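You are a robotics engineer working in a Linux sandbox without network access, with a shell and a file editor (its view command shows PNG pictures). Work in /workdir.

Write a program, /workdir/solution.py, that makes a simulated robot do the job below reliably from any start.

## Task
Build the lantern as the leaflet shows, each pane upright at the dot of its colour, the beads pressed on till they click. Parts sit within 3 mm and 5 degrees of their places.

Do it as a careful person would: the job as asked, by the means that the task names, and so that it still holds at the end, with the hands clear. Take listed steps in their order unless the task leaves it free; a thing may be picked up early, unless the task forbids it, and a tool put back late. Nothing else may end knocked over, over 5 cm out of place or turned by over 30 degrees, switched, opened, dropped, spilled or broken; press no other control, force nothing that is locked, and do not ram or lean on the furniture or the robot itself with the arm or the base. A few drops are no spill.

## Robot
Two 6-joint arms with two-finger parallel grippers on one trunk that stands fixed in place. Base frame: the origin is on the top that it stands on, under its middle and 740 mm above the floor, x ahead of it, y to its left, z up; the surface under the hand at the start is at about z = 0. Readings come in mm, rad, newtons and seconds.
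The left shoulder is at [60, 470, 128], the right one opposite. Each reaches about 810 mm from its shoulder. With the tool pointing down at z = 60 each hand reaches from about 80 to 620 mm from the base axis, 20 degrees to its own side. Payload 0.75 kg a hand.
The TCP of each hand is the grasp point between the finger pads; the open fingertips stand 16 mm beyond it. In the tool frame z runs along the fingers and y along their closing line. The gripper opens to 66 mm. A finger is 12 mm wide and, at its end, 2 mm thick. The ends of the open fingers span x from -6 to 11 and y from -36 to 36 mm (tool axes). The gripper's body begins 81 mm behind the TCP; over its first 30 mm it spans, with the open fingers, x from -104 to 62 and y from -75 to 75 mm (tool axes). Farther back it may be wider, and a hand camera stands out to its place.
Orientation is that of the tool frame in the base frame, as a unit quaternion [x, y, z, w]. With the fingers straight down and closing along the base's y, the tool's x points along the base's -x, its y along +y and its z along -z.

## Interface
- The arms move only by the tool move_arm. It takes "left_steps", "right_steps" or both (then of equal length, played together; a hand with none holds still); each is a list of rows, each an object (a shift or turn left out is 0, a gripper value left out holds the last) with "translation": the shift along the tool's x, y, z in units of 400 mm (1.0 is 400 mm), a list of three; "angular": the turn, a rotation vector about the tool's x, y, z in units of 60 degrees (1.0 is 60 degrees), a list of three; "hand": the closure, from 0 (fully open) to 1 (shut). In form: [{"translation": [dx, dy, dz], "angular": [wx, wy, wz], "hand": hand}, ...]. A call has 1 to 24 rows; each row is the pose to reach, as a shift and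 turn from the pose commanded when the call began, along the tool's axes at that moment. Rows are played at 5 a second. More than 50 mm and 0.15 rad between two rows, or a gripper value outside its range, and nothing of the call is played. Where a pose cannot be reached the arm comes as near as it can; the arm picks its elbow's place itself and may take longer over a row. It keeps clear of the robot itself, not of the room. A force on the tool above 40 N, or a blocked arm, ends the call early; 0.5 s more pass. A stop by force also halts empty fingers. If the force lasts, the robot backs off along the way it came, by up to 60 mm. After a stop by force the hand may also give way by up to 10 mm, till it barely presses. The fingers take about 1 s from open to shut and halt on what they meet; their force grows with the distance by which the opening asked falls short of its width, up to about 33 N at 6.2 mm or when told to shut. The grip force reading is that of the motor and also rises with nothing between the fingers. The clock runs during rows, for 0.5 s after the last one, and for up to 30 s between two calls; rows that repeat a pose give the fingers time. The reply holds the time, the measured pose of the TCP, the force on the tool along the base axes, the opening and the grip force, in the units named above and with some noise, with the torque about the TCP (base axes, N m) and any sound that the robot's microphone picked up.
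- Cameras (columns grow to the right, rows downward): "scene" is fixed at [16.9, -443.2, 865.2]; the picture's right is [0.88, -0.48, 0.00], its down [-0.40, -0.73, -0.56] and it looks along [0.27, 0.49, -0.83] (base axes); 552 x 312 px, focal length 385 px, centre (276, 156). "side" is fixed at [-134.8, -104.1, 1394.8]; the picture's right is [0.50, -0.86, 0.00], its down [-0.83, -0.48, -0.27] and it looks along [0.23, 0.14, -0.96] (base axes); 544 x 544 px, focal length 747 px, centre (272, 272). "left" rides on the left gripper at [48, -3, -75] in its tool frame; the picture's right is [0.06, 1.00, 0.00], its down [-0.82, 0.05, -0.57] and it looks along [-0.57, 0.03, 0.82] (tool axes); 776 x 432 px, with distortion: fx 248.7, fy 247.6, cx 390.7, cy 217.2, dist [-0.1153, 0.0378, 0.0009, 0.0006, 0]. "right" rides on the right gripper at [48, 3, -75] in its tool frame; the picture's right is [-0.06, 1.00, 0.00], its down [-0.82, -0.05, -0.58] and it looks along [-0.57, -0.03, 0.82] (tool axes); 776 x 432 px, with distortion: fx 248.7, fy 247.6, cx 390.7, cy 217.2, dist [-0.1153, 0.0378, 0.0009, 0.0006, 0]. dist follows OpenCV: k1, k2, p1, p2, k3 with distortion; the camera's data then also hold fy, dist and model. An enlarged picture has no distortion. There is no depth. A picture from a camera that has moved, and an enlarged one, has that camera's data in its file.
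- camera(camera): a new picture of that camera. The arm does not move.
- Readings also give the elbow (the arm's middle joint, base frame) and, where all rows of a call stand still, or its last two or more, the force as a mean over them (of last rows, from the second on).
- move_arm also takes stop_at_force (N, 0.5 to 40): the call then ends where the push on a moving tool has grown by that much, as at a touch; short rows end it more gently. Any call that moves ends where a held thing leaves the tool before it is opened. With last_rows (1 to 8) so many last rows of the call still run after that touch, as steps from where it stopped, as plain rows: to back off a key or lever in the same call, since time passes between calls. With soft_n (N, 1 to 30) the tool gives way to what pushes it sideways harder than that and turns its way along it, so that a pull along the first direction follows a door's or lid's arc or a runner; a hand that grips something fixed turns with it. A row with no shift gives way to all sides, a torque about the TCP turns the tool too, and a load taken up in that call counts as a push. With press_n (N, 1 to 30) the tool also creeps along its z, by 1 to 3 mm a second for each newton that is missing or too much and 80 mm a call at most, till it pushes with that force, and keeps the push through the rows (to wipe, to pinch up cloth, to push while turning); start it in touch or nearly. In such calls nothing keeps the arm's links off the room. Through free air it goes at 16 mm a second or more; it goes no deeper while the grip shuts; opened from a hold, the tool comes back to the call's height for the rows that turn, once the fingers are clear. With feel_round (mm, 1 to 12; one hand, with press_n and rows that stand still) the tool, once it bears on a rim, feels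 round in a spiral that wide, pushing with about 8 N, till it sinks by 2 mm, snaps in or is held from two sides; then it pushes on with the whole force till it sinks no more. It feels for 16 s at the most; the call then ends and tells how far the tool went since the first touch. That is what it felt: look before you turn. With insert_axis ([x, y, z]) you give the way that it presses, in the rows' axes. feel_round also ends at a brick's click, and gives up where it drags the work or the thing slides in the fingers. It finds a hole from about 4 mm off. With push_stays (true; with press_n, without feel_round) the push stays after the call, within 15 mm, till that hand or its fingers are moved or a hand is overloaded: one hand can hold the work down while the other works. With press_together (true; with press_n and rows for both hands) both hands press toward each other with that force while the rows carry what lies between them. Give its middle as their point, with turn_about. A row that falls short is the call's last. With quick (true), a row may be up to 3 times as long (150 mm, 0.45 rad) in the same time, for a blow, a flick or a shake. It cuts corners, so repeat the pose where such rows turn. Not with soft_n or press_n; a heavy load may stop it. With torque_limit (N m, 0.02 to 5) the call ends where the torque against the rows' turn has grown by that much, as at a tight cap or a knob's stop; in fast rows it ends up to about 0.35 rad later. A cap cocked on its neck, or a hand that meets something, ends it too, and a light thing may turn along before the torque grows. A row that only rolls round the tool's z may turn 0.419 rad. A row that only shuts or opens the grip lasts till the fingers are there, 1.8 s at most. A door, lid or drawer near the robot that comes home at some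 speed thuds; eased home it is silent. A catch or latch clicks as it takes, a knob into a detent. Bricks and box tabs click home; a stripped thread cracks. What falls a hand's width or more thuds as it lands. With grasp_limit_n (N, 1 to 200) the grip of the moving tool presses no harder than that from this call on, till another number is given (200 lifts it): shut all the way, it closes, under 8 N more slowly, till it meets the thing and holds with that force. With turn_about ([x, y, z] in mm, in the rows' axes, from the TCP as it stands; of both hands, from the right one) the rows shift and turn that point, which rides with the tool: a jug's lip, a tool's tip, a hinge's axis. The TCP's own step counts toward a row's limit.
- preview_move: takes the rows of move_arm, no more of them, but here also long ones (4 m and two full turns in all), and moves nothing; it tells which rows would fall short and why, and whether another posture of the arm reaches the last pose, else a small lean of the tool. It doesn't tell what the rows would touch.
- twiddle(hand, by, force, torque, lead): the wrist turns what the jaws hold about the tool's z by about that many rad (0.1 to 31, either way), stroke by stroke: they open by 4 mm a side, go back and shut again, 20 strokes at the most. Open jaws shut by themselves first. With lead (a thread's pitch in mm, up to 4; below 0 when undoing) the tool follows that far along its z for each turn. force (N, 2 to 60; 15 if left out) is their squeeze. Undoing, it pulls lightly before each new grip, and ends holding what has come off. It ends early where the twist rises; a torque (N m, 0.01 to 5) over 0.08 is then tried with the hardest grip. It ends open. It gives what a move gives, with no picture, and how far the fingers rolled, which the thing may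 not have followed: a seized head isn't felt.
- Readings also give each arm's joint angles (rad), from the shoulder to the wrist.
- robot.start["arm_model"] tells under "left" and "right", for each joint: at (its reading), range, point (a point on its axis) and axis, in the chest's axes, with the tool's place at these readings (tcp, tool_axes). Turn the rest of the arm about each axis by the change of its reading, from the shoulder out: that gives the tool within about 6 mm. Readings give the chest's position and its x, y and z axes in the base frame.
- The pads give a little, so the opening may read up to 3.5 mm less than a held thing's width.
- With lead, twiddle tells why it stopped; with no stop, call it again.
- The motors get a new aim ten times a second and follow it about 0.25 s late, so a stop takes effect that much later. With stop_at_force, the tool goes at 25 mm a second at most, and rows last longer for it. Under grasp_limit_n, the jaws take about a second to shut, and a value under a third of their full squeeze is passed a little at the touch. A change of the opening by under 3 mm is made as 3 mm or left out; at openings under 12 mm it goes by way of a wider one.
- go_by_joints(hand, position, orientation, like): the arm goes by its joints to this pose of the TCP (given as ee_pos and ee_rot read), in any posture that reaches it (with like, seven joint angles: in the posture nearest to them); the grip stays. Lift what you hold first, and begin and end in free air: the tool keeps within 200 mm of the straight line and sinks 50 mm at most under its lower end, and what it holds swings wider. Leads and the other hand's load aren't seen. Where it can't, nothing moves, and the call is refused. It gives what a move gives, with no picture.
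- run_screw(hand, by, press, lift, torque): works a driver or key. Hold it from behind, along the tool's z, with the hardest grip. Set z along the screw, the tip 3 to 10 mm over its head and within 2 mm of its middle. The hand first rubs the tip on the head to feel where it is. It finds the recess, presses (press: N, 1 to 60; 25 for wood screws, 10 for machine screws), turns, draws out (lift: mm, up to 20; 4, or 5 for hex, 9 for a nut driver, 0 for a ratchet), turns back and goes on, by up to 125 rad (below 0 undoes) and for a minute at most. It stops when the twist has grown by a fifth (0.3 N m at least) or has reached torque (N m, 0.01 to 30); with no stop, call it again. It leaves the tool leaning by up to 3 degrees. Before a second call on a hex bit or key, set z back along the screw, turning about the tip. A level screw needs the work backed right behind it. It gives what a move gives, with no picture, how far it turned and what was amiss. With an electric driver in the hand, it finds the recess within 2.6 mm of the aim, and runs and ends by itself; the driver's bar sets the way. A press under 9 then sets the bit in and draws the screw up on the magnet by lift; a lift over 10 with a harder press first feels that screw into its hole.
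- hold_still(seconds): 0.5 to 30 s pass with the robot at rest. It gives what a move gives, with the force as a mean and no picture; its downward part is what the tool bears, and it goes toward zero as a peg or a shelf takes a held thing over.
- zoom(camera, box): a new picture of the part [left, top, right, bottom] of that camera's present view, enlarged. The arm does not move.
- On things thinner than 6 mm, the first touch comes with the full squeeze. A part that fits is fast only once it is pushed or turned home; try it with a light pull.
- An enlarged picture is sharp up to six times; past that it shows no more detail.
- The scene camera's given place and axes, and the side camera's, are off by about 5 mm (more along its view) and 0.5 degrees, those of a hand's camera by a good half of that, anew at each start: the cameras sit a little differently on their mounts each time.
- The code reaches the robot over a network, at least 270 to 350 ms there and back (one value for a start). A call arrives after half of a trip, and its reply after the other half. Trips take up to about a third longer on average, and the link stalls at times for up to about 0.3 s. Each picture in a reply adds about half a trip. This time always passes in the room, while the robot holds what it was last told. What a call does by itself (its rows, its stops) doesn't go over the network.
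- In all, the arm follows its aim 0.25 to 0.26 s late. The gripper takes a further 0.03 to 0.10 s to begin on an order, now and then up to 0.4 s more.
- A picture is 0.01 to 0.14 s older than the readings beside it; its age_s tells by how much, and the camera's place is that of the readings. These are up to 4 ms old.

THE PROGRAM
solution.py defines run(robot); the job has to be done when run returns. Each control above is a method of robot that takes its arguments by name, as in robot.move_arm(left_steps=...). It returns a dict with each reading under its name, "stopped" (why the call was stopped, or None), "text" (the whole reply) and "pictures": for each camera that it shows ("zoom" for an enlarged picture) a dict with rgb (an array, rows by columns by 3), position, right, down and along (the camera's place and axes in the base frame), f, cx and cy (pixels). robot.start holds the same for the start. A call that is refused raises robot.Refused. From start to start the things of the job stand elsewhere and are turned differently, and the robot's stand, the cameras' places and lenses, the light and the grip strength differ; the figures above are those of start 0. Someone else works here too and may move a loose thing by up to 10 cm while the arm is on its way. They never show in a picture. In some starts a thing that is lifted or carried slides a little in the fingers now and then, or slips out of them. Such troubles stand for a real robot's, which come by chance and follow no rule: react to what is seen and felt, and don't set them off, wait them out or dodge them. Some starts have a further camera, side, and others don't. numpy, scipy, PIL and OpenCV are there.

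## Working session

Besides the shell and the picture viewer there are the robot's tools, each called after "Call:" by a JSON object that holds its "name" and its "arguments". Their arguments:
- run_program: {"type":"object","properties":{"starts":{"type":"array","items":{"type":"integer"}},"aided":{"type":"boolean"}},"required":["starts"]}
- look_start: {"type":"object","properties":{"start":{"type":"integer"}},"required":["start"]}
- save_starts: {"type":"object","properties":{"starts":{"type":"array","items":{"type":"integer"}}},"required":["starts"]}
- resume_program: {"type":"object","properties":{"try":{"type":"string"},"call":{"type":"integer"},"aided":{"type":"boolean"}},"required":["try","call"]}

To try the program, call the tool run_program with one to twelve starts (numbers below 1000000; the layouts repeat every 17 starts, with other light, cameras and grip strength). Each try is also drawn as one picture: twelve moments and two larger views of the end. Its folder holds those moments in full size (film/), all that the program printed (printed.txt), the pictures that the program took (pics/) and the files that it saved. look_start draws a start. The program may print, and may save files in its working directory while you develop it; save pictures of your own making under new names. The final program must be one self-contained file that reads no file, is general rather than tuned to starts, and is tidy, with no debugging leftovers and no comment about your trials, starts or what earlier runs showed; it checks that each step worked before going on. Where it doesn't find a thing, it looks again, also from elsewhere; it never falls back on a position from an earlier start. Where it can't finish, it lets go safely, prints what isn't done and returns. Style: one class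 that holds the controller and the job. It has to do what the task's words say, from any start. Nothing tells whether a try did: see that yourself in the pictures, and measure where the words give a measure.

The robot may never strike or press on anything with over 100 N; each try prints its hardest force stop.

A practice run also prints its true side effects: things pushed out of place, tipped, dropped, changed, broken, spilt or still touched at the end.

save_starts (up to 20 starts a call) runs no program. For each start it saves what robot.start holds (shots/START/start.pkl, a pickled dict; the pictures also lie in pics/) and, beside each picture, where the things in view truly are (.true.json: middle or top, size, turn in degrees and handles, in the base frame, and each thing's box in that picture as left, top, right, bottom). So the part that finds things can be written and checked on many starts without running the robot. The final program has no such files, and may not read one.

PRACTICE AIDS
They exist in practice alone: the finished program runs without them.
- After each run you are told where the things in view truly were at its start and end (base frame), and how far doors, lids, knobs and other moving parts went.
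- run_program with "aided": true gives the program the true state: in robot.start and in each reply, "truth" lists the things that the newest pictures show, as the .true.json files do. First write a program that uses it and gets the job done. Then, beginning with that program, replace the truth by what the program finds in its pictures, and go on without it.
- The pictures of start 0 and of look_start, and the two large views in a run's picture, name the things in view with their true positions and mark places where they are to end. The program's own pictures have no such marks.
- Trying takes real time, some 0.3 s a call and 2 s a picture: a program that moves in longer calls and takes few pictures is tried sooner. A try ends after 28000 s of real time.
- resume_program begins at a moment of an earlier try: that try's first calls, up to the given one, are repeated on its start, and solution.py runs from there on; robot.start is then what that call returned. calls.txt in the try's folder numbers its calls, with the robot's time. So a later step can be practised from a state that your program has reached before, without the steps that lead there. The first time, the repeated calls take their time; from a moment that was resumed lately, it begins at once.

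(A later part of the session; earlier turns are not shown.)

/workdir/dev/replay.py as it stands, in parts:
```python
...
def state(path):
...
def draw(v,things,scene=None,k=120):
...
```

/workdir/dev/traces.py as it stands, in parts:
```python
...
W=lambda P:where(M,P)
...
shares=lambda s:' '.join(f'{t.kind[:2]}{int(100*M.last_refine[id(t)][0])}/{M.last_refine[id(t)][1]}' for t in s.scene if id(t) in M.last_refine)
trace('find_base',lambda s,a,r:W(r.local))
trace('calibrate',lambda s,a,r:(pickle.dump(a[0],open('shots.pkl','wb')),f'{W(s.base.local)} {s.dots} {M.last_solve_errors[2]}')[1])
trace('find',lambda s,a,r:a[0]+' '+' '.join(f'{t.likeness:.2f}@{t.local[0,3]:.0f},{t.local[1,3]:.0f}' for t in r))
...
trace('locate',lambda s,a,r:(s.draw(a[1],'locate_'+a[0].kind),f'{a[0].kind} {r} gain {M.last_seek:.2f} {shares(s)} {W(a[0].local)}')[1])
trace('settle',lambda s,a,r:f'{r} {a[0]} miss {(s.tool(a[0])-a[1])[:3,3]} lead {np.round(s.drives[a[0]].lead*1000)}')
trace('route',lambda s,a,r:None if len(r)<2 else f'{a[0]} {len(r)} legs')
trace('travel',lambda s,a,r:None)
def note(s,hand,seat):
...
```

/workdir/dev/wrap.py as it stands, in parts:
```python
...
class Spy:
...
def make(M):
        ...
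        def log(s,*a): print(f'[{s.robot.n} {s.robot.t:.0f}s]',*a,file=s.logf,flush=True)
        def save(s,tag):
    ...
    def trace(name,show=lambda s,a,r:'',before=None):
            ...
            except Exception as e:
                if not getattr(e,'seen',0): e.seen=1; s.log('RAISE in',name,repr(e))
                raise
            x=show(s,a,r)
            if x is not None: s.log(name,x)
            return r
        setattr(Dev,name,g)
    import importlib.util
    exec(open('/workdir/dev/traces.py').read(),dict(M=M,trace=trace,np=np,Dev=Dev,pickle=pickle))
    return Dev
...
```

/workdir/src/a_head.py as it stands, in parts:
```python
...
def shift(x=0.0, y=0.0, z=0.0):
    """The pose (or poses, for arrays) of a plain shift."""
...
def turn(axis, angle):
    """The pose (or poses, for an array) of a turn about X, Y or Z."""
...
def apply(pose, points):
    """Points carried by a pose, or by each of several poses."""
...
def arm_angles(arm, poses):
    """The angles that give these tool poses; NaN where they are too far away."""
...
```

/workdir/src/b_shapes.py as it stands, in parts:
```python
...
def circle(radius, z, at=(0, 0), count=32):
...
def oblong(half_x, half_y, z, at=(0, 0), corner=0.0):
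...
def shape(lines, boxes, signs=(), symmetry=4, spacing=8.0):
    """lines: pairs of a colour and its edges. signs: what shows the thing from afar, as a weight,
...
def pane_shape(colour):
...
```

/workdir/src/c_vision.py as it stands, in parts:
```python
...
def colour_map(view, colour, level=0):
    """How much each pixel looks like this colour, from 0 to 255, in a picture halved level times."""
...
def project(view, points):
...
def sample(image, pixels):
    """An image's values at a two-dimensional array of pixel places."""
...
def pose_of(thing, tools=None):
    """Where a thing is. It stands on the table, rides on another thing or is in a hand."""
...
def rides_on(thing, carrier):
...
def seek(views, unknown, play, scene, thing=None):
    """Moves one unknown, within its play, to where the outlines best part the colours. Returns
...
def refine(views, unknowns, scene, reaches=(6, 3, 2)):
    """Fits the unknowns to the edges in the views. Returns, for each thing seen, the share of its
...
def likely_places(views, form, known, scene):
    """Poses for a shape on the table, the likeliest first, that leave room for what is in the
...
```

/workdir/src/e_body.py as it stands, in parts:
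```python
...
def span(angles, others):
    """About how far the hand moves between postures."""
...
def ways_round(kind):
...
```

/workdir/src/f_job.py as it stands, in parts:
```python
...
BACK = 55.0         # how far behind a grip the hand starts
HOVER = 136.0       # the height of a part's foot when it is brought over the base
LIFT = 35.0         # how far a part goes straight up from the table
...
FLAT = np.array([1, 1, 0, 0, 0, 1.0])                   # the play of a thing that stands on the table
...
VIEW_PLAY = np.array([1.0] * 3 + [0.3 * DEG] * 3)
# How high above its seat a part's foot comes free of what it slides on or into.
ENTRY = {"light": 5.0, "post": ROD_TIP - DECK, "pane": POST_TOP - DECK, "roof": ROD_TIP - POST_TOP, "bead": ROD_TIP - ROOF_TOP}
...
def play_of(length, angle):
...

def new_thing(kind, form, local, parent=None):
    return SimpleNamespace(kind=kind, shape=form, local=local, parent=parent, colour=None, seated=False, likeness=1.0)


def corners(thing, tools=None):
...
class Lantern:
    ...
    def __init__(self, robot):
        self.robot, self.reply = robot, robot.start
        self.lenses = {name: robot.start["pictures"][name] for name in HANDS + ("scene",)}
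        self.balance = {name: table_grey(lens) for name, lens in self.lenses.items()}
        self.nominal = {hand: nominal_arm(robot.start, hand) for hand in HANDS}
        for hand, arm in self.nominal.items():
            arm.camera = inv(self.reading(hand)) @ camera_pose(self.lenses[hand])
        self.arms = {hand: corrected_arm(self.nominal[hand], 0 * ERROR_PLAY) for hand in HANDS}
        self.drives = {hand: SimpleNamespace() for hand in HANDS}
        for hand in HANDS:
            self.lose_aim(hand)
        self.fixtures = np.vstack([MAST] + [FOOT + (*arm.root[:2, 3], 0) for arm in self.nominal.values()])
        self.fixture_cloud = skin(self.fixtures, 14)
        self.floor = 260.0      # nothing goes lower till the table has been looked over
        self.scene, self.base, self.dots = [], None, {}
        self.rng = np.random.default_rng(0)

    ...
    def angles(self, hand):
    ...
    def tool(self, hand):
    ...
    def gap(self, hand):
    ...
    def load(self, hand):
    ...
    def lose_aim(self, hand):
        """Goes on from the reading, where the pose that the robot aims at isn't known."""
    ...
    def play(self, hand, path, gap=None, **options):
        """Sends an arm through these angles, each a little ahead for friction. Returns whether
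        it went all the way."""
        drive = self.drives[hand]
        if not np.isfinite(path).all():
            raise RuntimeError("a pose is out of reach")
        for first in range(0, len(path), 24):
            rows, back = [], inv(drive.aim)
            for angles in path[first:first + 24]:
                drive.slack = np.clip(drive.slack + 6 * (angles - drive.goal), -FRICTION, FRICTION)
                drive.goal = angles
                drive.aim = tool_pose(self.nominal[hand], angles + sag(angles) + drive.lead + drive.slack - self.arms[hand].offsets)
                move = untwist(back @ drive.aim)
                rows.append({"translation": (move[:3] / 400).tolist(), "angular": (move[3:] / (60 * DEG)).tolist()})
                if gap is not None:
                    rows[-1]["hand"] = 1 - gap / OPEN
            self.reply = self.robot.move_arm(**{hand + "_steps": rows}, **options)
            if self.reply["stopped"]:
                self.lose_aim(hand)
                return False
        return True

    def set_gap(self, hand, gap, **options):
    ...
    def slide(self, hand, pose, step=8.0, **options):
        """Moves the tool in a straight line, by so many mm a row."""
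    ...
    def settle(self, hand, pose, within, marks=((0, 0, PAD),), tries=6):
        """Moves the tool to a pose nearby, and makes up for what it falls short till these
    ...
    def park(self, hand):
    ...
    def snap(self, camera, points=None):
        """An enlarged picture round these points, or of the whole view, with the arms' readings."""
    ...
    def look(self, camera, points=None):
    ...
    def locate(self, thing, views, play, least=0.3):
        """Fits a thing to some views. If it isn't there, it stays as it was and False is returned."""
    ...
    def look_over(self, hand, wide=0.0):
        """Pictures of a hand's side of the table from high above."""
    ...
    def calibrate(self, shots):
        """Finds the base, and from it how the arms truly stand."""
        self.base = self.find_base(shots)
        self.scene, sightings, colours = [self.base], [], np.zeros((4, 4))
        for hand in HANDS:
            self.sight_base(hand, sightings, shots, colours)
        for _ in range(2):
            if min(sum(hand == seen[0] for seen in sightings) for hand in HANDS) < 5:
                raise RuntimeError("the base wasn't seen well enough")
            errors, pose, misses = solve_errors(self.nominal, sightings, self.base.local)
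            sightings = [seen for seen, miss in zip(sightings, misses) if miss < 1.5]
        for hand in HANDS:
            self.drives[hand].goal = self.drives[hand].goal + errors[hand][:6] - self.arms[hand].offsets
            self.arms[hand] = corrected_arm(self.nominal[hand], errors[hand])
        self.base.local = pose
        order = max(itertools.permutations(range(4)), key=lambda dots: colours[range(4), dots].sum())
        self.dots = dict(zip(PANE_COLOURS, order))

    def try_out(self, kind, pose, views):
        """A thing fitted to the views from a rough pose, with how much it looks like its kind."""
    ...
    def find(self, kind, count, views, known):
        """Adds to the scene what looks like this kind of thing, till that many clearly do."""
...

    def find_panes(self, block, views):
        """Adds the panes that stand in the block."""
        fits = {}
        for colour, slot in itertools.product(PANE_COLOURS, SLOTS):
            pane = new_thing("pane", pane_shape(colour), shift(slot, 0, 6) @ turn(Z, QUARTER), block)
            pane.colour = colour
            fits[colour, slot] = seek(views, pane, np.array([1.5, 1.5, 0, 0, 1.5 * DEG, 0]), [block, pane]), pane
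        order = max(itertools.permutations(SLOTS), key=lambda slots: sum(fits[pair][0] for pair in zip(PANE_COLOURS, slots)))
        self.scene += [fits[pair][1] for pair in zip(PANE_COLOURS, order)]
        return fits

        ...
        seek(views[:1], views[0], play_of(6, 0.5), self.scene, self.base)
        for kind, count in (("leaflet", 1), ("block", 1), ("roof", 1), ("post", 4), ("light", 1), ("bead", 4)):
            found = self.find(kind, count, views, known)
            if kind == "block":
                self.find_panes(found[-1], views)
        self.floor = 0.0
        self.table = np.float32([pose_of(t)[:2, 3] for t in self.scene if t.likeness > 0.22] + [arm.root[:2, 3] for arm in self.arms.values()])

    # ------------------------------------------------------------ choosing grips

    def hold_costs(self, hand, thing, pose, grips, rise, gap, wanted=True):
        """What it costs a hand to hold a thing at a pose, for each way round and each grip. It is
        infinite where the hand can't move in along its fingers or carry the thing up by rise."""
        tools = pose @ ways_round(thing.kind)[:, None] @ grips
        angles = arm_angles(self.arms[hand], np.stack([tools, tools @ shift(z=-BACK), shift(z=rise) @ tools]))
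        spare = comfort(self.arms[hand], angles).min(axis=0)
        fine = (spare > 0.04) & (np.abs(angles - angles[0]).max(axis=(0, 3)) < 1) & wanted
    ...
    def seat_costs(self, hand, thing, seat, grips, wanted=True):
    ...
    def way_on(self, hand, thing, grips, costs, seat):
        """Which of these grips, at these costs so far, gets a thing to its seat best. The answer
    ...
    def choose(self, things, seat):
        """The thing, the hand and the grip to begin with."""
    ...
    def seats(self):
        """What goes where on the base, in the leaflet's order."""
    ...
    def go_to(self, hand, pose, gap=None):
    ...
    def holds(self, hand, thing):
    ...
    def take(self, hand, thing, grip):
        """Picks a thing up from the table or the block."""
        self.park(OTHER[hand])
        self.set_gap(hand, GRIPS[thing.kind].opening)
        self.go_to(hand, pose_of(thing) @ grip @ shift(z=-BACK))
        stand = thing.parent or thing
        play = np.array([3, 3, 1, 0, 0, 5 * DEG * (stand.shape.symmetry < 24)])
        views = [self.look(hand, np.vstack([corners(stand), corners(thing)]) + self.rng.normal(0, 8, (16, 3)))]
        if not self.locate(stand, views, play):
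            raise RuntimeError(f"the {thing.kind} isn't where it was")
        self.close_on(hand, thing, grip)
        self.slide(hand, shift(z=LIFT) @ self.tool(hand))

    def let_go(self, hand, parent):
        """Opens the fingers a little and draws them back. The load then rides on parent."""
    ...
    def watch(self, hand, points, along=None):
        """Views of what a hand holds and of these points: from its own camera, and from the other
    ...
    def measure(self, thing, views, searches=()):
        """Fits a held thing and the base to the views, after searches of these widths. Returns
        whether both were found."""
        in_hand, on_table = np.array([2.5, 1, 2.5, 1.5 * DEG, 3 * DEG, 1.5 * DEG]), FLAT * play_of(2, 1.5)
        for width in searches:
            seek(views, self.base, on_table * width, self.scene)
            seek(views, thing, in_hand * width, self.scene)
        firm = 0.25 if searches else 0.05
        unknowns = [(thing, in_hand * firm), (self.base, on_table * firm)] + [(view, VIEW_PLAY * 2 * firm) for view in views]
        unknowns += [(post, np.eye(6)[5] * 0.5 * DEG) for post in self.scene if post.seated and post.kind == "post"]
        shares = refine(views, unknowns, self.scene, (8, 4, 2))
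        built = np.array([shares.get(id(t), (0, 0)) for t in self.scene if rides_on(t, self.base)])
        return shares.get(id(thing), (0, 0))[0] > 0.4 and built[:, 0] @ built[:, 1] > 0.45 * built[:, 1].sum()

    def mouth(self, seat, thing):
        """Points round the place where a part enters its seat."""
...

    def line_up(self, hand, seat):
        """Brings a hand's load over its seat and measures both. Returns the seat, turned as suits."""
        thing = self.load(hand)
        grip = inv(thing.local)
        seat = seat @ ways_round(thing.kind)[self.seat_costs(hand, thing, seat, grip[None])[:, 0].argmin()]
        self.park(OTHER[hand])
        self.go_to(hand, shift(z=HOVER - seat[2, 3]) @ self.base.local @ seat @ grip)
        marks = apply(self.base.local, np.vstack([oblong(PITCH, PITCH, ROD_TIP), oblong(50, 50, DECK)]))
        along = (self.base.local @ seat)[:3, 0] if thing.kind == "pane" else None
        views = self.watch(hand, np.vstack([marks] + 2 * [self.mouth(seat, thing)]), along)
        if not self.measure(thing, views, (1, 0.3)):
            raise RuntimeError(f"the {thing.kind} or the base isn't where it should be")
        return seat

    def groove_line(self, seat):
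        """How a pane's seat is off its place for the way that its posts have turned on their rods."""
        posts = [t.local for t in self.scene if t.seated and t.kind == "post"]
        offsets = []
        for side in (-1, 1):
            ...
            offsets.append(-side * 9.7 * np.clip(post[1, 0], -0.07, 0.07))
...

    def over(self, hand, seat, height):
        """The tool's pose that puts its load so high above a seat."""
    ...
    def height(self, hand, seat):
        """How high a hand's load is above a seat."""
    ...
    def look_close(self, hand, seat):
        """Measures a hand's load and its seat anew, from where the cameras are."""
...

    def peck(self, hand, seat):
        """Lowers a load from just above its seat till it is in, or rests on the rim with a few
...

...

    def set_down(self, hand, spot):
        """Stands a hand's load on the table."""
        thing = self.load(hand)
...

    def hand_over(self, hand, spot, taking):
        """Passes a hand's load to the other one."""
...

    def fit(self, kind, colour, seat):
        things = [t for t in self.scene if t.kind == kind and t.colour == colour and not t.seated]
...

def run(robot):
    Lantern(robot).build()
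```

```bash
cd /workdir && dev/lg 020_start9 'at \(|NOTE|measure|OFFSET|RAISE|locate|press|close_on' 150
```

```text
380 choose bead right at (40.4 -184.9 0|0 0 0) tilt 10
384 locate bead True gain 0.81 be86/67 (40.2 -186.2 -4.1|0 0 0)
388 close_on gap 16.6 force 32.6 (-1.6 0 20.4|0.3 170.2 -0.5)
396 measure False part (1.8 -1.6 -3.3|-0.1 -2.0 0.5) base (1.8 -0.9 0|0 0 0.2) ba4/267 pa1/87 ro17/484 po0/110 po0/110 po0/12 be53/102 [-1.0, 0.4, 1.3
396 RAISE in line_up RuntimeError("the bead or the base isn't where it should be")
396 OFFSET 0
404 measure False part (-0.1 0.1 0|0 0 0) base (0.1 -0.1 0|0 0 -0.1) ba0/104 pa0/19 ro14/296 po0/25 po0/70 be31/96 [-1.0, 0.5, 1.3, -1.6]
405 at (-0.6 -0.4 9.7|0.1 0.1 0) F [-0.9, 0.8, 3.7] gap 16.6
406 at (-0.1 -0.4 7.0|0.1 0.1 0) F [-1.1, -0.7, 3.4] gap 16.6
407 at (-0.8 -0.2 4.6|0.2 0.2 -0.1) F [1.3, 1.7, 4.7] gap 16.6
408 at (-0.6 0.2 2.2|0.3 0.4 -0.1) F [-0.5, -0.1, 4.1] gap 16.6
409 at (-1.1 0.6 -1.0|0.3 0.4 -0.1) F [2.8, 3.8, 6.4] gap 16.6
410 at (-1.8 0.8 -1.7|0.3 0.8 -0.3) F [3.1, 4.9, 7.5] gap 16.6
411 at (-2.6 1.1 -2.3|0.4 1.0 -0.2) F [2.9, 5.8, 9.2] gap 16.6
412 at (-3.1 1.4 -2.6|0.4 1.2 -0.3) F [1.1, 3.1, 10.2] gap 16.6
413 at (-4.7 1.7 -4.1|0.5 1.7 -0.3) F [3.2, 4.2, 11.8] gap 16.6
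414 at (-6.0 2.4 -5.1|0.7 2.1 -0.3) F [3.2, 6.2, 13.1] gap 16.6
415 at (-6.8 2.7 -5.6|0.8 2.4 -0.3) F [2.8, 4.3, 14.6] gap 16.6
416 at (-8.0 3.0 -6.3|0.9 2.7 -0.3) F [5.3, 8.7, 17.3] gap 16.6
417 at (-8.5 3.2 -6.6|1.1 3.1 -0.3) F [4.0, 7.0, 19.2] gap 16.6
419 measure False part (0.1 0 0|0 0 0) base (0 0 0|0 0 0) ba0/90 pa0/18 ro11/238 po8/24 po0/75 be29/41 [-1.0, 0.4, 1.3, -1.6]
419 at (-8.7 3.3 -6.7|1.1 3.1 -0.3) F [4.0, 7.0, 19.2] gap 16.6
420 at (0.7 0.2 1.8|0 0 0) F [-1.1, -2.0, -5.1] gap 16.6
423 locate bead True gain 0.77 be85/56 (48.5 36.5 115.6|-0.6 1.0 -103.3)
423 choose bead right at (105.8 -273.6 0|0 0 0) tilt 10
428 locate bead True gain 0.81 be81/64 (106.1 -274.9 -4.7|0 0 0)
432 close_on gap 17.2 force 32.1 (-2.0 0 21.5|22.0 168.8 2.2)
441 measure False part (1.8 0.7 -3.2|-0.4 -1.0 0.9) base (3.4 2.8 0|0 0 -0.8) ba1/188 pa0/18 pa2/87 ro9/506 po0/170 po0/89 po5/94 be41/148 be55/168 [-
441 RAISE in line_up RuntimeError("the bead or the base isn't where it should be")
441 OFFSET 3.5
450 measure False part (0 0 0|0 0 0) base (-0.1 0 0|0 0 -0.1) ba0/78 pa0/21 pa0/50 ro5/320 po0/54 po2/41 po8/48 be34/88 be28/35 [-0.9, 0.3, 1.3, -2.1]
451 at (0.3 4.5 7.2|0 -0.2 0) F [1.7, 2.9, 3.8] gap 16.5
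452 at (0.5 4.7 3.7|0.1 -0.1 0) F [0, 1.7, 2.8] gap 16.5
453 at (0 4.4 1.7|0 0 0) F [0.4, 0.8, 3.4] gap 16.5
454 at (0.2 4.6 -1.4|0.1 0.1 0) F [0.9, 1.0, 3.5] gap 16.5
454 OFFSET 2.5
459 measure False part (0 0 0|0 0 0) base (-0.1 0 0|0 0 -0.1) ba1/75 pa0/21 pa0/50 ro3/325 po0/54 po0/41 po22/48 be32/91 be20/40 [-1.0, 0.3, 1.3, -2.4
460 at (-0.9 2.1 9.7|-0.1 0.3 0.2) F [-1.0, 1.2, 3.6] gap 16.5
461 at (-0.9 2.0 4.9|-0.1 0.3 0.2) F [0.4, 0.5, 4.3] gap 16.5
462 at (-0.9 2.4 0.5|0.1 0.2 0.1) F [-0.3, -0.5, 2.4] gap 16.5
463 at (-1.1 2.5 -2.1|0.1 0.2 0) F [0.2, 0.6, 4.6] gap 16.5
463 OFFSET 0
468 measure False part (0 0 0|0 0 0) base (-0.1 0 0|0 0 0) ba2/76 pa0/21 pa0/50 ro2/313 po0/54 po0/41 po25/48 be36/86 be25/31 [-1.1, 0.6, 1.3, -2.7]
469 at (0.7 0.1 6.9|0.1 -0.3 0) F [0.3, 1.2, 2.1] gap 16.5
470 at (-0.1 0.1 5.4|-0.1 -0.1 0.1) F [-0.2, 2.1, 4.6] gap 16.5
471 at (0.3 0.2 3.0|-0.1 -0.1 0.1) F [-0.9, 1.0, 2.7] gap 16.5
472 at (0.1 0.4 0.6|-0.1 0 0) F [-0.7, 0.9, 4.4] gap 16.5
473 at (-0.4 0.5 -2.5|-0.1 0 0) F [-0.1, -0.1, 4.2] gap 16.5
474 at (-1.1 0.1 -3.9|-0.2 0.3 0) F [0.1, -0.2, 5.6] gap 16.5
475 at (-1.6 0 -4.0|-0.3 0.4 -0.1) F [0.2, 2.2, 8.4] gap 16.5
476 at (-2.4 -0.6 -4.3|-0.4 0.8 -0.2) F [1.3, 2.8, 11.5] gap 16.5
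477 at (-3.0 -0.9 -4.3|-0.6 1.2 -0.2) F [-0.7, 3.4, 15.0] gap 16.5
478 at (-3.7 -1.0 -4.4|-0.6 1.4 0) F [0.6, 0.7, 15.8] gap 16.5
479 at (-4.3 -1.1 -4.6|-0.7 1.8 0) F [-0.4, 1.3, 19.3] gap 16.5
480 at (-5.2 -1.1 -4.7|-0.7 2.4 -0.1) F [-2.2, -1.6, 20.3] gap 16.5
481 at (-6.4 -1.6 -5.0|-0.9 2.8 0) F [0.4, 2.1, 23.2] gap 16.5
483 measure False part (0.1 0 0.1|0 0 0) base (-0.1 -0.1 0|0 0 0) ba1/64 pa0/22 pa0/50 ro5/397 po0/54 po2/41 po29/48 be40/42 be0/23 [-1.0, 0.5, 1.3, -
483 at (-6.6 -1.5 -5.0|-0.9 2.8 0) F [0.4, 2.1, 23.2] gap 16.5
484 at (0.7 -0.2 3.8|-0.4 0.1 0) F [-1.3, -1.7, -2.2] gap 16.5
487 locate bead True gain 0.81 be91/47 (-43.8 41.0 110.1|3.7 0.2 -135.2)
487 choose bead right at (239.7 -205.0 0|0 0 0) tilt 20
492 locate bead True gain 0.81 be100/66 (239.2 -205.7 -3.9|0 0 0)
496 close_on gap 17.1 force 31.7 (-4.5 0 19.7|41.7 155.0 7.2)
505 measure False part (2.4 -0.4 -2.6|-0.7 -2.3 -0.6) base (-1.2 -3.8 0|0 0 1.7) ba5/207 pa0/18 pa5/75 ro4/427 po0/153 po2/143 po30/80 be3/111 be54/10
505 RAISE in line_up RuntimeError("the bead or the base isn't where it should be")
505 OFFSET -3
512 measure False part (-0.1 0 0|0 0 0) base (0 0 0|0 0 0) ba6/46 ro1/325 po0/43 be0/112 be49/79 be0/104 [-1.0, 0.9, 1.3, -3.1]
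513 at (0 -3.4 9.8|0 0 0) F [-0.9, -0.1, 2.9] gap 17.1
514 at (-0.2 -3.4 7.1|0 -0.1 0) F [-0.2, 3.7, 8.4] gap 17.1
515 at (-0.6 -3.4 6.7|-0.3 0.3 0.1) F [-1.2, 3.9, 14.4] gap 17.2
516 at (-1.3 -3.3 5.3|-0.5 0.7 0.3) F [-1.8, 0.5, 13.3] gap 16.9
516 OFFSET 0
521 measure False part (0 0 0|0 0 0) base (0 0 0|0 0 0) ba8/73 ro1/314 po0/43 be0/112 be30/70 be0/102 [-1.0, 0.9, 1.3, -3.1]
522 at (-1.3 0.9 8.8|0.4 0.2 -0.4) F [-0.3, -2.9, 2.5] gap 16.2
523 at (-1.3 -0.2 6.3|0.2 0.2 -0.2) F [0.5, -0.1, 4.2] gap 16.2
524 at (-1.5 0.1 3.5|0.2 0.4 -0.3) F [-0.3, 1.3, 7.2] gap 16.2
525 at (-2.6 -0.1 0.7|-0.1 0.8 -0.3) F [-0.6, -0.2, 12.3] gap 16.1
525 press 10 2.3999999999998636
526 at (-3.7 0.1 -8.6|-0.5 1.4 -0.2) F [-2.9, 0.6, 22.8] gap 15.0
526 press 20 2.400000000000091
527 at (-3.7 0 -8.8|-0.8 2.0 0) F [-4.7, -2.9, 33.1] gap 15.0
527 press 30 2.3999999999998636
529 measure False part (0 0 0|0 0 0) base (0 0 0|0 0 0) ba0/55 ro1/302 po0/46 be0/110 be0/25 be0/107 [-1.0, 0.9, 1.3, -3.1]
529 at (-3.7 0 -8.8|-0.8 2.0 0) F [-4.7, -2.9, 33.1] gap 15.0
530 at (-3.8 -0.1 -8.1|-0.8 2.1 0) F [1.1, 0.5, 1.5] gap 14.9
531 NOTE move_arm None ['heard: thud']
533 locate bead False gain 0.00 be0/77 (-42.0 -42.0 116.0|0 0 165.0)
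533 choose bead right at (41.2 -81.7 0|0 0 0) tilt 30
539 locate bead True gain 0.68 be92/67 (40.4 -83.0 -4.4|0 0 0)
542 close_on gap 16.7 force 32.3 (-7.0 0 20.4|38.6 145.7 10.7)
550 measure False part (1.5 -1.4 -3.9|-0.3 -0.5 0.2) base (1.0 3.2 0|0 0 -0.2) ba2/185 pa0/30 pa2/86 ro1/513 po1/138 po17/129 po70/64 be0/149 be0/193 
550 RAISE in line_up RuntimeError("the bead or the base isn't where it should be")
550 OFFSET -2
555 measure False part (-0.1 0 0.1|0 0 0) base (0 0 0|0 0 0) ba0/21 ro1/274 po0/24 be0/60 be0/188 be56/97 [-1.1, 1.2, 1.3, -3.6]
556 at (-0.2 -2.7 9.4|-0.1 -0.1 0) F [0.3, 1.1, 3.3] gap 16.6
557 at (-0.1 -2.3 5.6|0 0 0) F [-1.6, -1.3, 3.3] gap 16.6
558 at (-0.4 -2.9 1.6|-0.1 0.1 0.1) F [-0.7, 0.4, 3.7] gap 16.6
559 at (0 -3.1 -3.1|-0.1 0.1 0.1) F [-1.0, -1.4, 3.2] gap 16.6
559 OFFSET 0
564 measure False part (-0.1 0 0.1|0 0 0) base (0 0 0|0 0 0) ba0/15 ro2/268 po0/24 be0/58 be0/191 be57/100 [-1.1, 1.2, 1.3, -3.6]
565 at (0.7 -1.2 8.2|0.1 0.1 -0.1) F [-3.7, -3.5, 1.4] gap 16.6
566 at (1.0 -0.9 6.3|0.1 0 0) F [0.8, 1.2, 3.9] gap 16.6
567 at (0.9 -0.8 1.4|0 0.1 -0.1) F [0.3, -0.5, 2.9] gap 16.6
568 at (1.4 -0.4 -31.2|0.3 -0.1 -0.1) F [0.5, 0, 3.7] gap 16.6
568 press 10 2.3999999999998636
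569 at (1.9 -2.1 -78.2|0.2 -0.1 -0.1) F [1.5, 0.2, 4.8] gap 16.6
569 press 20 2.400000000000091
570 at (12.2 -1.4 -102.7|2.0 -2.2 -0.8) F [2.7, -2.0, 25.1] gap 16.6
570 press 30 2.400000000000091
572 measure False part (0 0 0|0 0 0) base (0 0 0|0 0 0) ro0/111 po0/24 be0/105 [-1.1, 1.2, 1.3, -3.6]
572 at (12.3 -1.4 -102.7|2.0 -2.2 -0.8) F [2.7, -2.0, 25.1] gap 16.6
573 at (12.6 -1.9 -102.4|1.9 -2.3 -0.9) F [-2.8, -2.1, -1.0] gap 16.6
576 locate bead False gain 0.00 be0/76 (42.0 -42.0 116.0|0 0 15.0)
```

View /workdir/runs/020_start9/film.png

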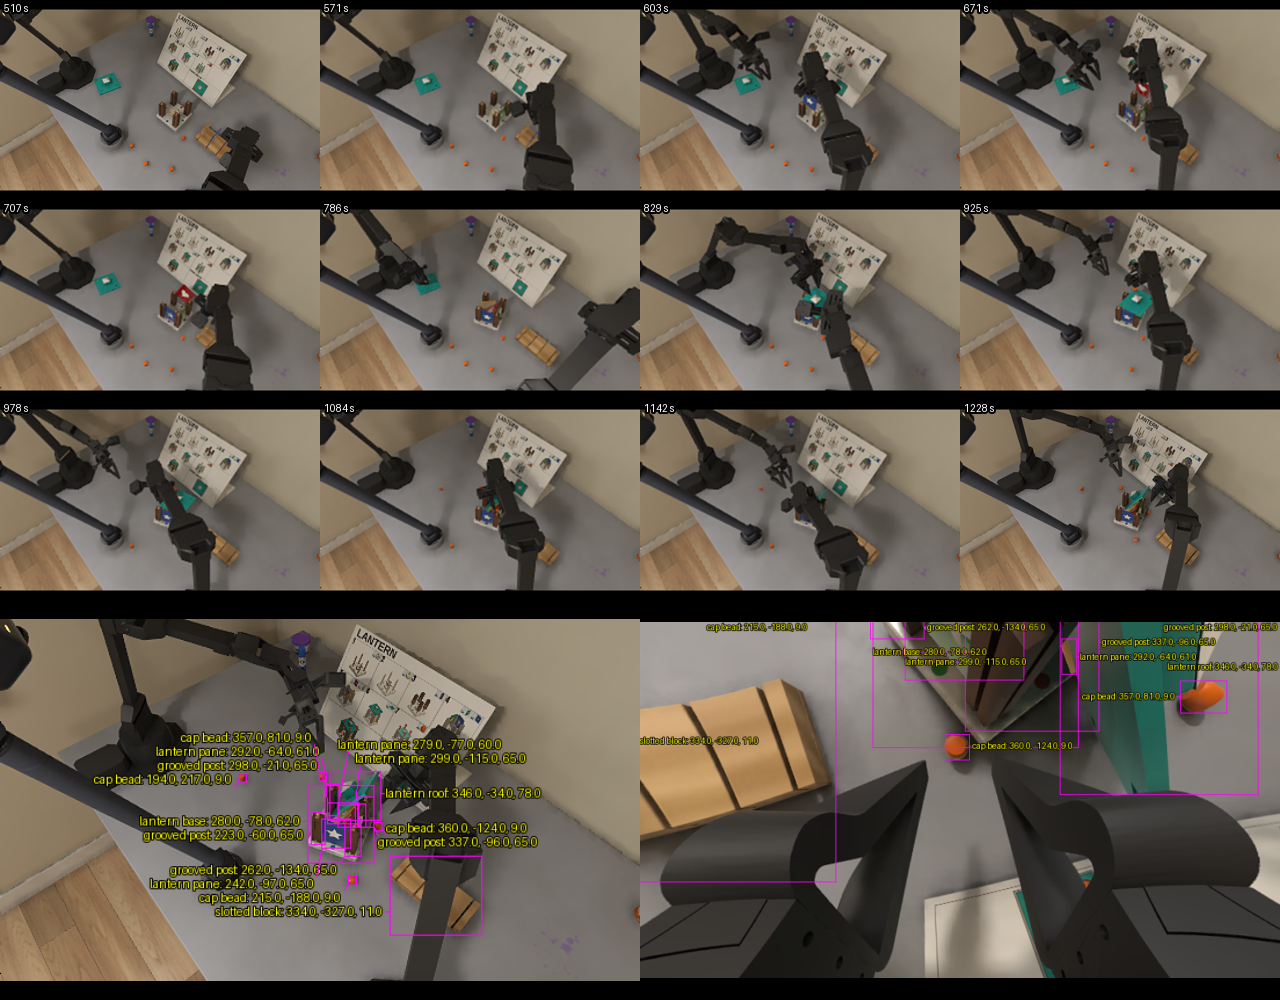

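```bash
cd /workdir && python3 - <<'E'
s=open('src/f_job.py').read()
def rep(a,b,n=1):
    global s
    assert s.count(a)>=1,a
    s=s.replace(a,b)
rep("HOVER = 136.0 ","HOVER = 140.0 ")
rep('''        self.scene, self.base, self.dots = [], None, {}
''','''        self.scene, self.base, self.dots, self.table = [], None, {}, None
        self.clicks = 0
''')
rep('''            if self.reply["stopped"]:
                self.lose_aim(hand)
                return False
''','''            self.clicks += "click" in self.reply["text"]
            if self.reply["stopped"]:
                self.lose_aim(hand)
                return False
''')
i=s.index("    def find_panes(self"); j=s.index("    # ------------------------------------------------------------ choosing grips")
s=s[:i]+'''    def find_panes(self, block, colours, views):
        """Adds the panes of these colours that stand in the block."""
        fits = {}
        for colour, slot in itertools.product(colours, SLOTS):
            pane = new_thing("pane", pane_shape(colour), shift(slot, 0, 6) @ turn(Z, QUARTER), block)
            pane.colour, pane.likeness = colour, seek(views, pane, np.array([1.5, 1.5, 0, 0, 1.5 * DEG, 0]), [block, pane])
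            fits[colour, slot] = pane
        choices = [[fits[pair] for pair in zip(colours, slots)] for slots in itertools.permutations(SLOTS, len(colours))]
        self.scene += [pane for pane in max(choices, key=lambda panes: sum(p.likeness for p in panes)) if pane.likeness > 0.12]

    def take_stock(self, views):
        """Finds what stands on the table. Returns whether all parts are there."""
        before, known = self.scene, {}
        self.scene = [t for t in before if t.seated or t is self.base or t.parent in HANDS]
        taken = [t.colour or t.kind for t in self.scene]
        for kind, count in STOCK.items():
            if count > taken.count(kind):
                found = self.find(kind, count - taken.count(kind), views, known)
                if kind == "block" and found:
                    self.find_panes(max(found, key=lambda t: t.likeness), [c for c in PANE_COLOURS if c not in taken], views)
        names = [t.colour or t.kind for t in self.scene]
        return all(names.count(name) >= STOCK.get(name, 1) for name in PANE_COLOURS + ("roof", "post", "light", "bead"))

    def follow_base(self, views):
        """Finds the base again, with what is on it, wherever it has got to."""
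        base, built = self.base, [t for t in self.scene if rides_on(t, self.base)]
        signs = [(weight / (2 if t.kind == "post" else 1), colour, apply(inv(base.local) @ pose_of(t), points))
                 for t in built for weight, colour, points in t.shape.signs if weight > 0 or t.kind in ("base", "roof")]
        places = likely_places(views, SimpleNamespace(signs=signs, symmetry=4, boxes=base.shape.boxes), {}, [])
        before, found = base.local, []
        for base.local in [before] + list(itertools.islice(places, 3)):
            seek(views, base, FLAT * play_of(8, 6), built)
            gain = seek(views, base, FLAT * play_of(3, 2), built)
            refine(views, [(base, FLAT * play_of(3, 2))], built)
            found.append((gain, base.local))
        poses = max(found, key=lambda pair: pair[0])[1] @ ways_round("base")
        dots = circle(DOT_OUT, DECK, count=4)
        merits = [0.1 * np.trace(inv(before) @ pose)
                  + sum(sample(colour_map(view, colour), project(view, apply(pose, dots[[side]]))[None]).item() / 255
                        for view in views for colour, side in self.dots.items()) for pose in poses]
        base.local = poses[np.argmax(merits)]

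    def look_round(self, wide):
        """Pictures of the whole table."""
        for hand in HANDS:
            self.park(hand)
        return [self.snap("scene")] + [shot for hand in HANDS for shot in self.look_over(hand, wide)]

    def settle_views(self, shots):
        """The views of some pictures. The fixed camera's is the first, and is set right by the base."""
        views = [self.view(shot) for shot in shots]
        seek(views[:1], views[0], play_of(6, 0.5), self.scene, self.base)
        return views

    def look_again(self):
        """Finds everything anew, from other places each time, till no part is missing."""
        shots = []
        for wide in (30, 70, 110):
            shots = self.look_round(wide) + shots[1:7]
            self.follow_base([self.view(shot) for shot in shots[1:]])
            if self.take_stock(self.settle_views(shots)):
                return

    def survey(self):
        """Gets to know the arms and the table."""
        for hand in HANDS:
            self.play(hand, np.linspace(self.angles(hand), self.angles(hand) + (0, 0.3, 0, 0, 0, 0), 8))
        for wide in (0, 60, 120):
            shots = self.look_round(wide)
            if self.calibrate(shots):
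                break
        else:
            raise RuntimeError("the base wasn't seen well enough")
        if not self.take_stock(self.settle_views(shots)):
            self.look_again()
        self.floor = 0.0
        self.table = np.float32([pose_of(t)[:2, 3] for t in self.scene if t.likeness > 0.22] + [arm.root[:2, 3] for arm in self.arms.values()])

'''+s[j:]
rep('''        """Finds the base, and from it how the arms truly stand."""''','''        """Finds the base, and from it how the arms truly stand. Returns whether that worked."""''')
rep('''< 5:
                raise RuntimeError("the base wasn't seen well enough")''','''< 5:
                return False''')
rep('''        self.dots = dict(zip(PANE_COLOURS, order))
''','''        self.dots = dict(zip(PANE_COLOURS, order))
        return True
''')
rep('''# How high above its seat''','''STOCK = {"leaflet": 1, "block": 1, "roof": 1, "post": 4, "light": 1, "bead": 4}
# How high above its seat''')
rep('''        play = np.array([3, 3, 1, 0, 0, 5 * DEG * (stand.shape.symmetry < 24)])''','''        play = np.array([3, 3, thing.kind != "bead", 0, 0, 5 * DEG * (stand.shape.symmetry < 24)])''')
i=s.index("    def line_up(self"); j=s.index("    def groove_line")
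s=s[:i]+'''    def line_up(self, hand, seat):
        """Brings a hand's load over its seat and measures both. Returns the seat, turned as suits."""
        thing = self.load(hand)
        grip = inv(thing.local)
        seat = seat @ ways_round(thing.kind)[self.seat_costs(hand, thing, seat, grip[None])[:, 0].argmin()]
        hover = shift(z=HOVER - seat[2, 3]) @ self.base.local @ seat @ grip
        if not span(arm_angles(self.arms[hand], hover), self.angles(hand)) < 30:
            self.park(OTHER[hand])
            self.go_to(hand, hover)
        marks = apply(self.base.local, np.vstack([oblong(PITCH, PITCH, ROD_TIP), oblong(50, 50, DECK)]))
        along = (self.base.local @ seat)[:3, 0] if thing.kind == "pane" else None
        views = self.watch(hand, np.vstack([marks] + 2 * [self.mouth(seat, thing)]), along)
        if not (self.measure(thing, views, (1, 0.3)) or self.measure(thing, views, (3, 1, 0.3))):
            raise RuntimeError(f"the {thing.kind} or the base isn't where it should be")
        return seat

'''+s[j:]
rep('''        for width in searches:
            seek(views, self.base''','''        before = [(t, t.local) for t in self.scene]
        for width in searches:
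            seek(views, self.base''')
rep('''        return shares.get(id(thing), (0, 0))[0] > 0.4 and built[:, 0] @ built[:, 1] > 0.45 * built[:, 1].sum()
''','''        if shares.get(id(thing), (0, 0))[0] > LEAST[thing.kind] and built[:, 0] @ built[:, 1] > 0.45 * built[:, 1].sum():
            return True
        for other, other.local in before:
            pass
        return False
''')
rep('''# How high above its seat''','''LEAST = {"light": 0.45, "post": 0.5, "pane": 0.5, "roof": 0.5, "bead": 0.25}
# How high above its seat''')
i=s.index("    def peck(self"); j=s.index("    def set_down")
s=s[:i]+'''    def make_up(self, hand, pose):
        """Makes up, in later moves, for most of what the tool is short of a pose."""
        self.drives[hand].lead += 0.8 * np.clip(arm_angles(self.arms[hand], pose) - self.angles(hand), -0.02, 0.02)

    def come_down(self, hand, seat, heights):
        """Lowers a load through these heights above its seat. It first swings a little aside, so
        that the joints come the same way each time and what they miss by can be made up."""
        top = heights[0]
        path = arm_angles(self.arms[hand], np.array([self.over(hand, seat, h) for h in (top, top + 1, top + 1, *heights, heights[-1])]))
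        path[1:3] += (0.005, 0, 0, 0.005, 0, 0.008)
        if not self.play(hand, path):
            raise RuntimeError(f"the {hand} arm was stopped over the base")

    def enter(self, hand, seat):
        """Gets a load started into its seat, by light touches. Returns whether it is."""
        entry = ENTRY[self.load(hand).kind]
        self.slide(hand, self.over(hand, seat, entry + 10), 4)
        self.come_down(hand, seat, entry + np.arange(10, 4, -2))
        self.make_up(hand, self.over(hand, seat, entry + 6))
        for count in range(6):
            if not self.look_close(hand, seat):
                return False
            aim = seat @ shift(*self.rng.normal(0, 0.8, 2) * (count > 1))
            self.come_down(hand, aim, entry + np.arange(7, -10, -2))
            self.note(hand, seat)
            if self.height(hand, seat) < entry - min(4, 0.45 * entry):
                return self.look_close(hand, seat) and self.height(hand, seat) < entry - min(3, 0.4 * entry)
            missed = self.over(hand, aim, self.height(hand, aim))
            self.make_up(hand, missed)
            self.slide(hand, self.over(hand, aim, entry + 6), 3)
        return False

    def lower(self, hand, seat):
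        """Lowers a load that has entered down to its seat. Returns whether it got there."""
        aim = self.height(hand, seat)
        while self.height(hand, seat) > 1.2:
            if self.height(hand, seat) > aim + 8:
                return self.height(hand, seat) < 2.5
            aim = max(aim - 18, min(aim, 2) - 3)
            if not self.slide(hand, self.over(hand, seat, aim), 3):
                return False
            self.note(hand, seat)
        return True

    def press(self, hand, pose, most):
        """Pushes down past a pose till something clicks or the force is at its most."""
        clicks = self.clicks
        for depth in range(4, 32, 3):
            going = self.slide(hand, shift(z=-depth) @ pose, 2)
            self.log("press", depth, (self.tool(hand) - pose)[:3, 3], self.reply[hand + "_wrist_force"], self.gap(hand))
            if not going or self.clicks > clicks or self.reply[hand + "_wrist_force"][2] > most or self.tool(hand)[2, 3] < pose[2, 3] - 3:
                break
        self.slide(hand, shift(z=self.tool(hand)[2, 3] - pose[2, 3]) @ pose, 4)

    def press_top(self, hand, bead):
        """Presses a bead that sits on its rod with the shut fingers."""
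        pose = self.tool(hand)
        tips = apply(pose, np.array([(-6, 0, 16), (7, 0, 16)]))
        pose = shift(*apply(pose_of(bead), (0, 0, 18)) - tips[tips[:, 2].argmin()]) @ pose
        self.set_gap(hand, 0)
        self.settle(hand, shift(z=14) @ pose, np.eye(3) / 1.5, tries=3)
        self.press(hand, pose, 34)
        self.slide(hand, shift(z=35) @ pose)

    def insert(self, hand, seat):
        """Puts a hand's load into its seat and lets go. Returns whether it got there."""
        thing, clicks = self.load(hand), self.clicks
        if not (self.enter(hand, seat) and (thing.kind == "bead" or self.lower(hand, seat))):
            self.slide(hand, self.over(hand, seat, HOVER - seat[2, 3]), 4)
            return False
        if thing.kind == "bead" and self.clicks == clicks:
            self.press(hand, self.over(hand, seat, 0), 20)
        self.let_go(hand, self.base)
        thing.local, thing.seated = shift(*seat[:3, 3]) if thing.kind == "post" else seat, True
        if thing.kind == "bead" and self.clicks == clicks:
            self.press_top(hand, thing)
        self.locate(thing, [self.look(OTHER[hand], np.vstack([corners(thing), corners(self.base)]))], play_of(1, 1))
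        thing.local = shift(*seat[:3, 3]) if thing.kind == "post" else seat
        return True

'''+s[j:]
i=s.index("    def fit(self"); j=s.index("def run(robot)")
s=s[:i]+'''    def advance(self, kind, colour, seat):
        """Takes a part one stage nearer to its seat. Returns whether it is there."""
        hand = next((hand for hand in HANDS if self.load(hand)), None)
        if hand is None:
            things = [t for t in self.scene if t.kind == kind and t.colour == colour and not t.seated]
            things.sort(key=lambda t: -t.likeness)
            things = things[:STOCK.get(kind, 1) - sum(t.seated and t.kind == kind and t.colour == colour for t in self.scene)]
            if not things:
                raise RuntimeError(f"a {kind} is missing")
            thing, hand, grip = self.choose(things, seat)
            self.take(hand, thing, grip)
        thing = self.load(hand)
        way = self.way_on(hand, thing, inv(thing.local)[None], np.zeros(1), seat)
        if way.spot is None:
            return self.insert(hand, self.line_up(hand, seat))
        if way.taking is None:
            self.set_down(hand, way.spot)
        else:
            self.hand_over(hand, way.spot, way.taking)
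        return False

    def recover(self):
        """After trouble: forgets what has left the fingers, and looks where everything is."""
        for hand in HANDS:
            if self.load(hand) and not self.holds(hand, self.load(hand)):
                self.scene = [t for t in self.scene if t.parent != hand]
        self.look_again()

    def fit(self, kind, colour, seat):
        """Gets one part into its seat."""
        for _ in range(8):
            try:
                if self.advance(kind, colour, seat):
                    return
            except (RuntimeError, self.robot.Refused) as trouble:
                print(f"Looking again: {trouble}.")
                self.recover()
        raise RuntimeError(f"the {kind} can't be fitted")

    def build(self):
        self.survey()
        for step in self.seats():
            self.fit(*step)
        for hand in HANDS:
            self.park(hand)


'''+s[j:]
rep('''@ ways_round("base")''','''@ turn(Z, np.arange(4) * QUARTER)''')
rep('''def new_thing(kind, form, local, parent=None):
    return SimpleNamespace(kind=kind,''','''def new_thing(kind, form, local, parent=None):
    return SimpleNamespace(name=object(), kind=kind,''')
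open('src/f_job.py','w').write(s)
t=open('dev/traces.py').read()
import re
t=re.sub(r"trace\('find_panes'.*\n","trace('find_panes',lambda s,a,r:' '.join(f'{t.colour}:{t.likeness:.2f}' for t in s.scene if t.parent is a[0]))\n",t)
t=t.replace("f'{W(s.base.local)} {s.dots} {M.last_solve_errors[2]}'","f'{r} {W(s.base.local)} {s.dots} {M.last_solve_errors[2] if r else 0}'")
t=t.replace("trace('settle',lambda s,a,r:f'{r}","trace('settle',lambda s,a,r:None if r else f'{r}")
t=t.replace("trace('route',lambda s,a,r:None if len(r)<2 else","trace('route',lambda s,a,r:None if len(r)<4 else")
t+="trace('follow_base',lambda s,a,r:W(s.base.local))\ntrace('take_stock',lambda s,a,r:(s.draw(a[0],'stock') if not r or s.floor==0 else 0,r)[1])\ntrace('insert',lambda s,a,r:r)\ntrace('advance',lambda s,a,r:None)\ntrace('recover',lambda s,a,r:s.save('recovered'),lambda s,a:s.save('trouble'))\n"
open('dev/traces.py','w').write(t)
E
sed -i 's/SimpleNamespace(name=object(), kind=kind,/SimpleNamespace(kind=kind,/' src/f_job.py
cat > solution.py <<'E'
import sys; sys.path[:0]=['/workdir/src','/workdir/dev']
import f_job as M, wrap as Wr
def run(robot):
    Wr.make(M)(robot).build()
E
cat > /tmp/t22.py <<'E'
import sys,pickle,time; sys.path[:0]=['/workdir/src','/workdir/dev']
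from replay import *
for run in('014_start0','014_start9'):
    L=state(run+'/ck*survey.pkl'); shots=pickle.load(open(f'/workdir/runs/{run}/shots.pkl','rb'))[:7]
    true=L.base.local.copy(); L.base.local=shift(60,-50)@true@turn(Z,.3); t=time.time()
    L.follow_base([L.view(s) for s in shots[1:]]); print(W(inv(true)@L.base.local),time.time()-t)
    print(L.take_stock(L.settle_views(shots)),[(t.colour or t.kind,round(t.likeness,2)) for t in L.scene],time.time()-t)
E
python3 /tmp/t22.py
```

```text
(0.8 -0.1 0.0|0.0 0.0 0.0) 0.7097864151000977
True [('base', 1.0), ('leaflet', np.float64(0.39)), ('block', np.float64(0.42)), ('green', 0.32), ('blue', 0.39), ('red', 0.57), ('yellow', 0.66), ('roof', np.float64(0.32)), ('post', np.float64(0.44)), ('post', np.float64(0.52)), ('post', np.float64(0.54)), ('post', np.float64(0.52)), ('light', np.float64(0.47)), ('bead', np.float64(0.36)), ('bead', np.float64(0.27)), ('bead', np.float64(0.35)), ('bead', np.float64(0.32))] 3.763233184814453
(0.1 -0.2 0.0|0.0 0.0 -0.2) 0.6711866855621338
False [('base', 1.0), ('leaflet', np.float64(0.42)), ('block', np.float64(0.49)), ('green', 0.26), ('blue', 0.17), ('red', 0.32), ('roof', np.float64(0.31)), ('post', np.float64(0.47)), ('post', np.float64(0.52)), ('post', np.float64(0.53)), ('post', np.float64(0.36)), ('light', np.float64(0.28)), ('bead', np.float64(0.34)), ('bead', np.float64(0.3)), ('bead', np.float64(0.27)), ('bead', np.float64(0.3))] 3.710921049118042
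```

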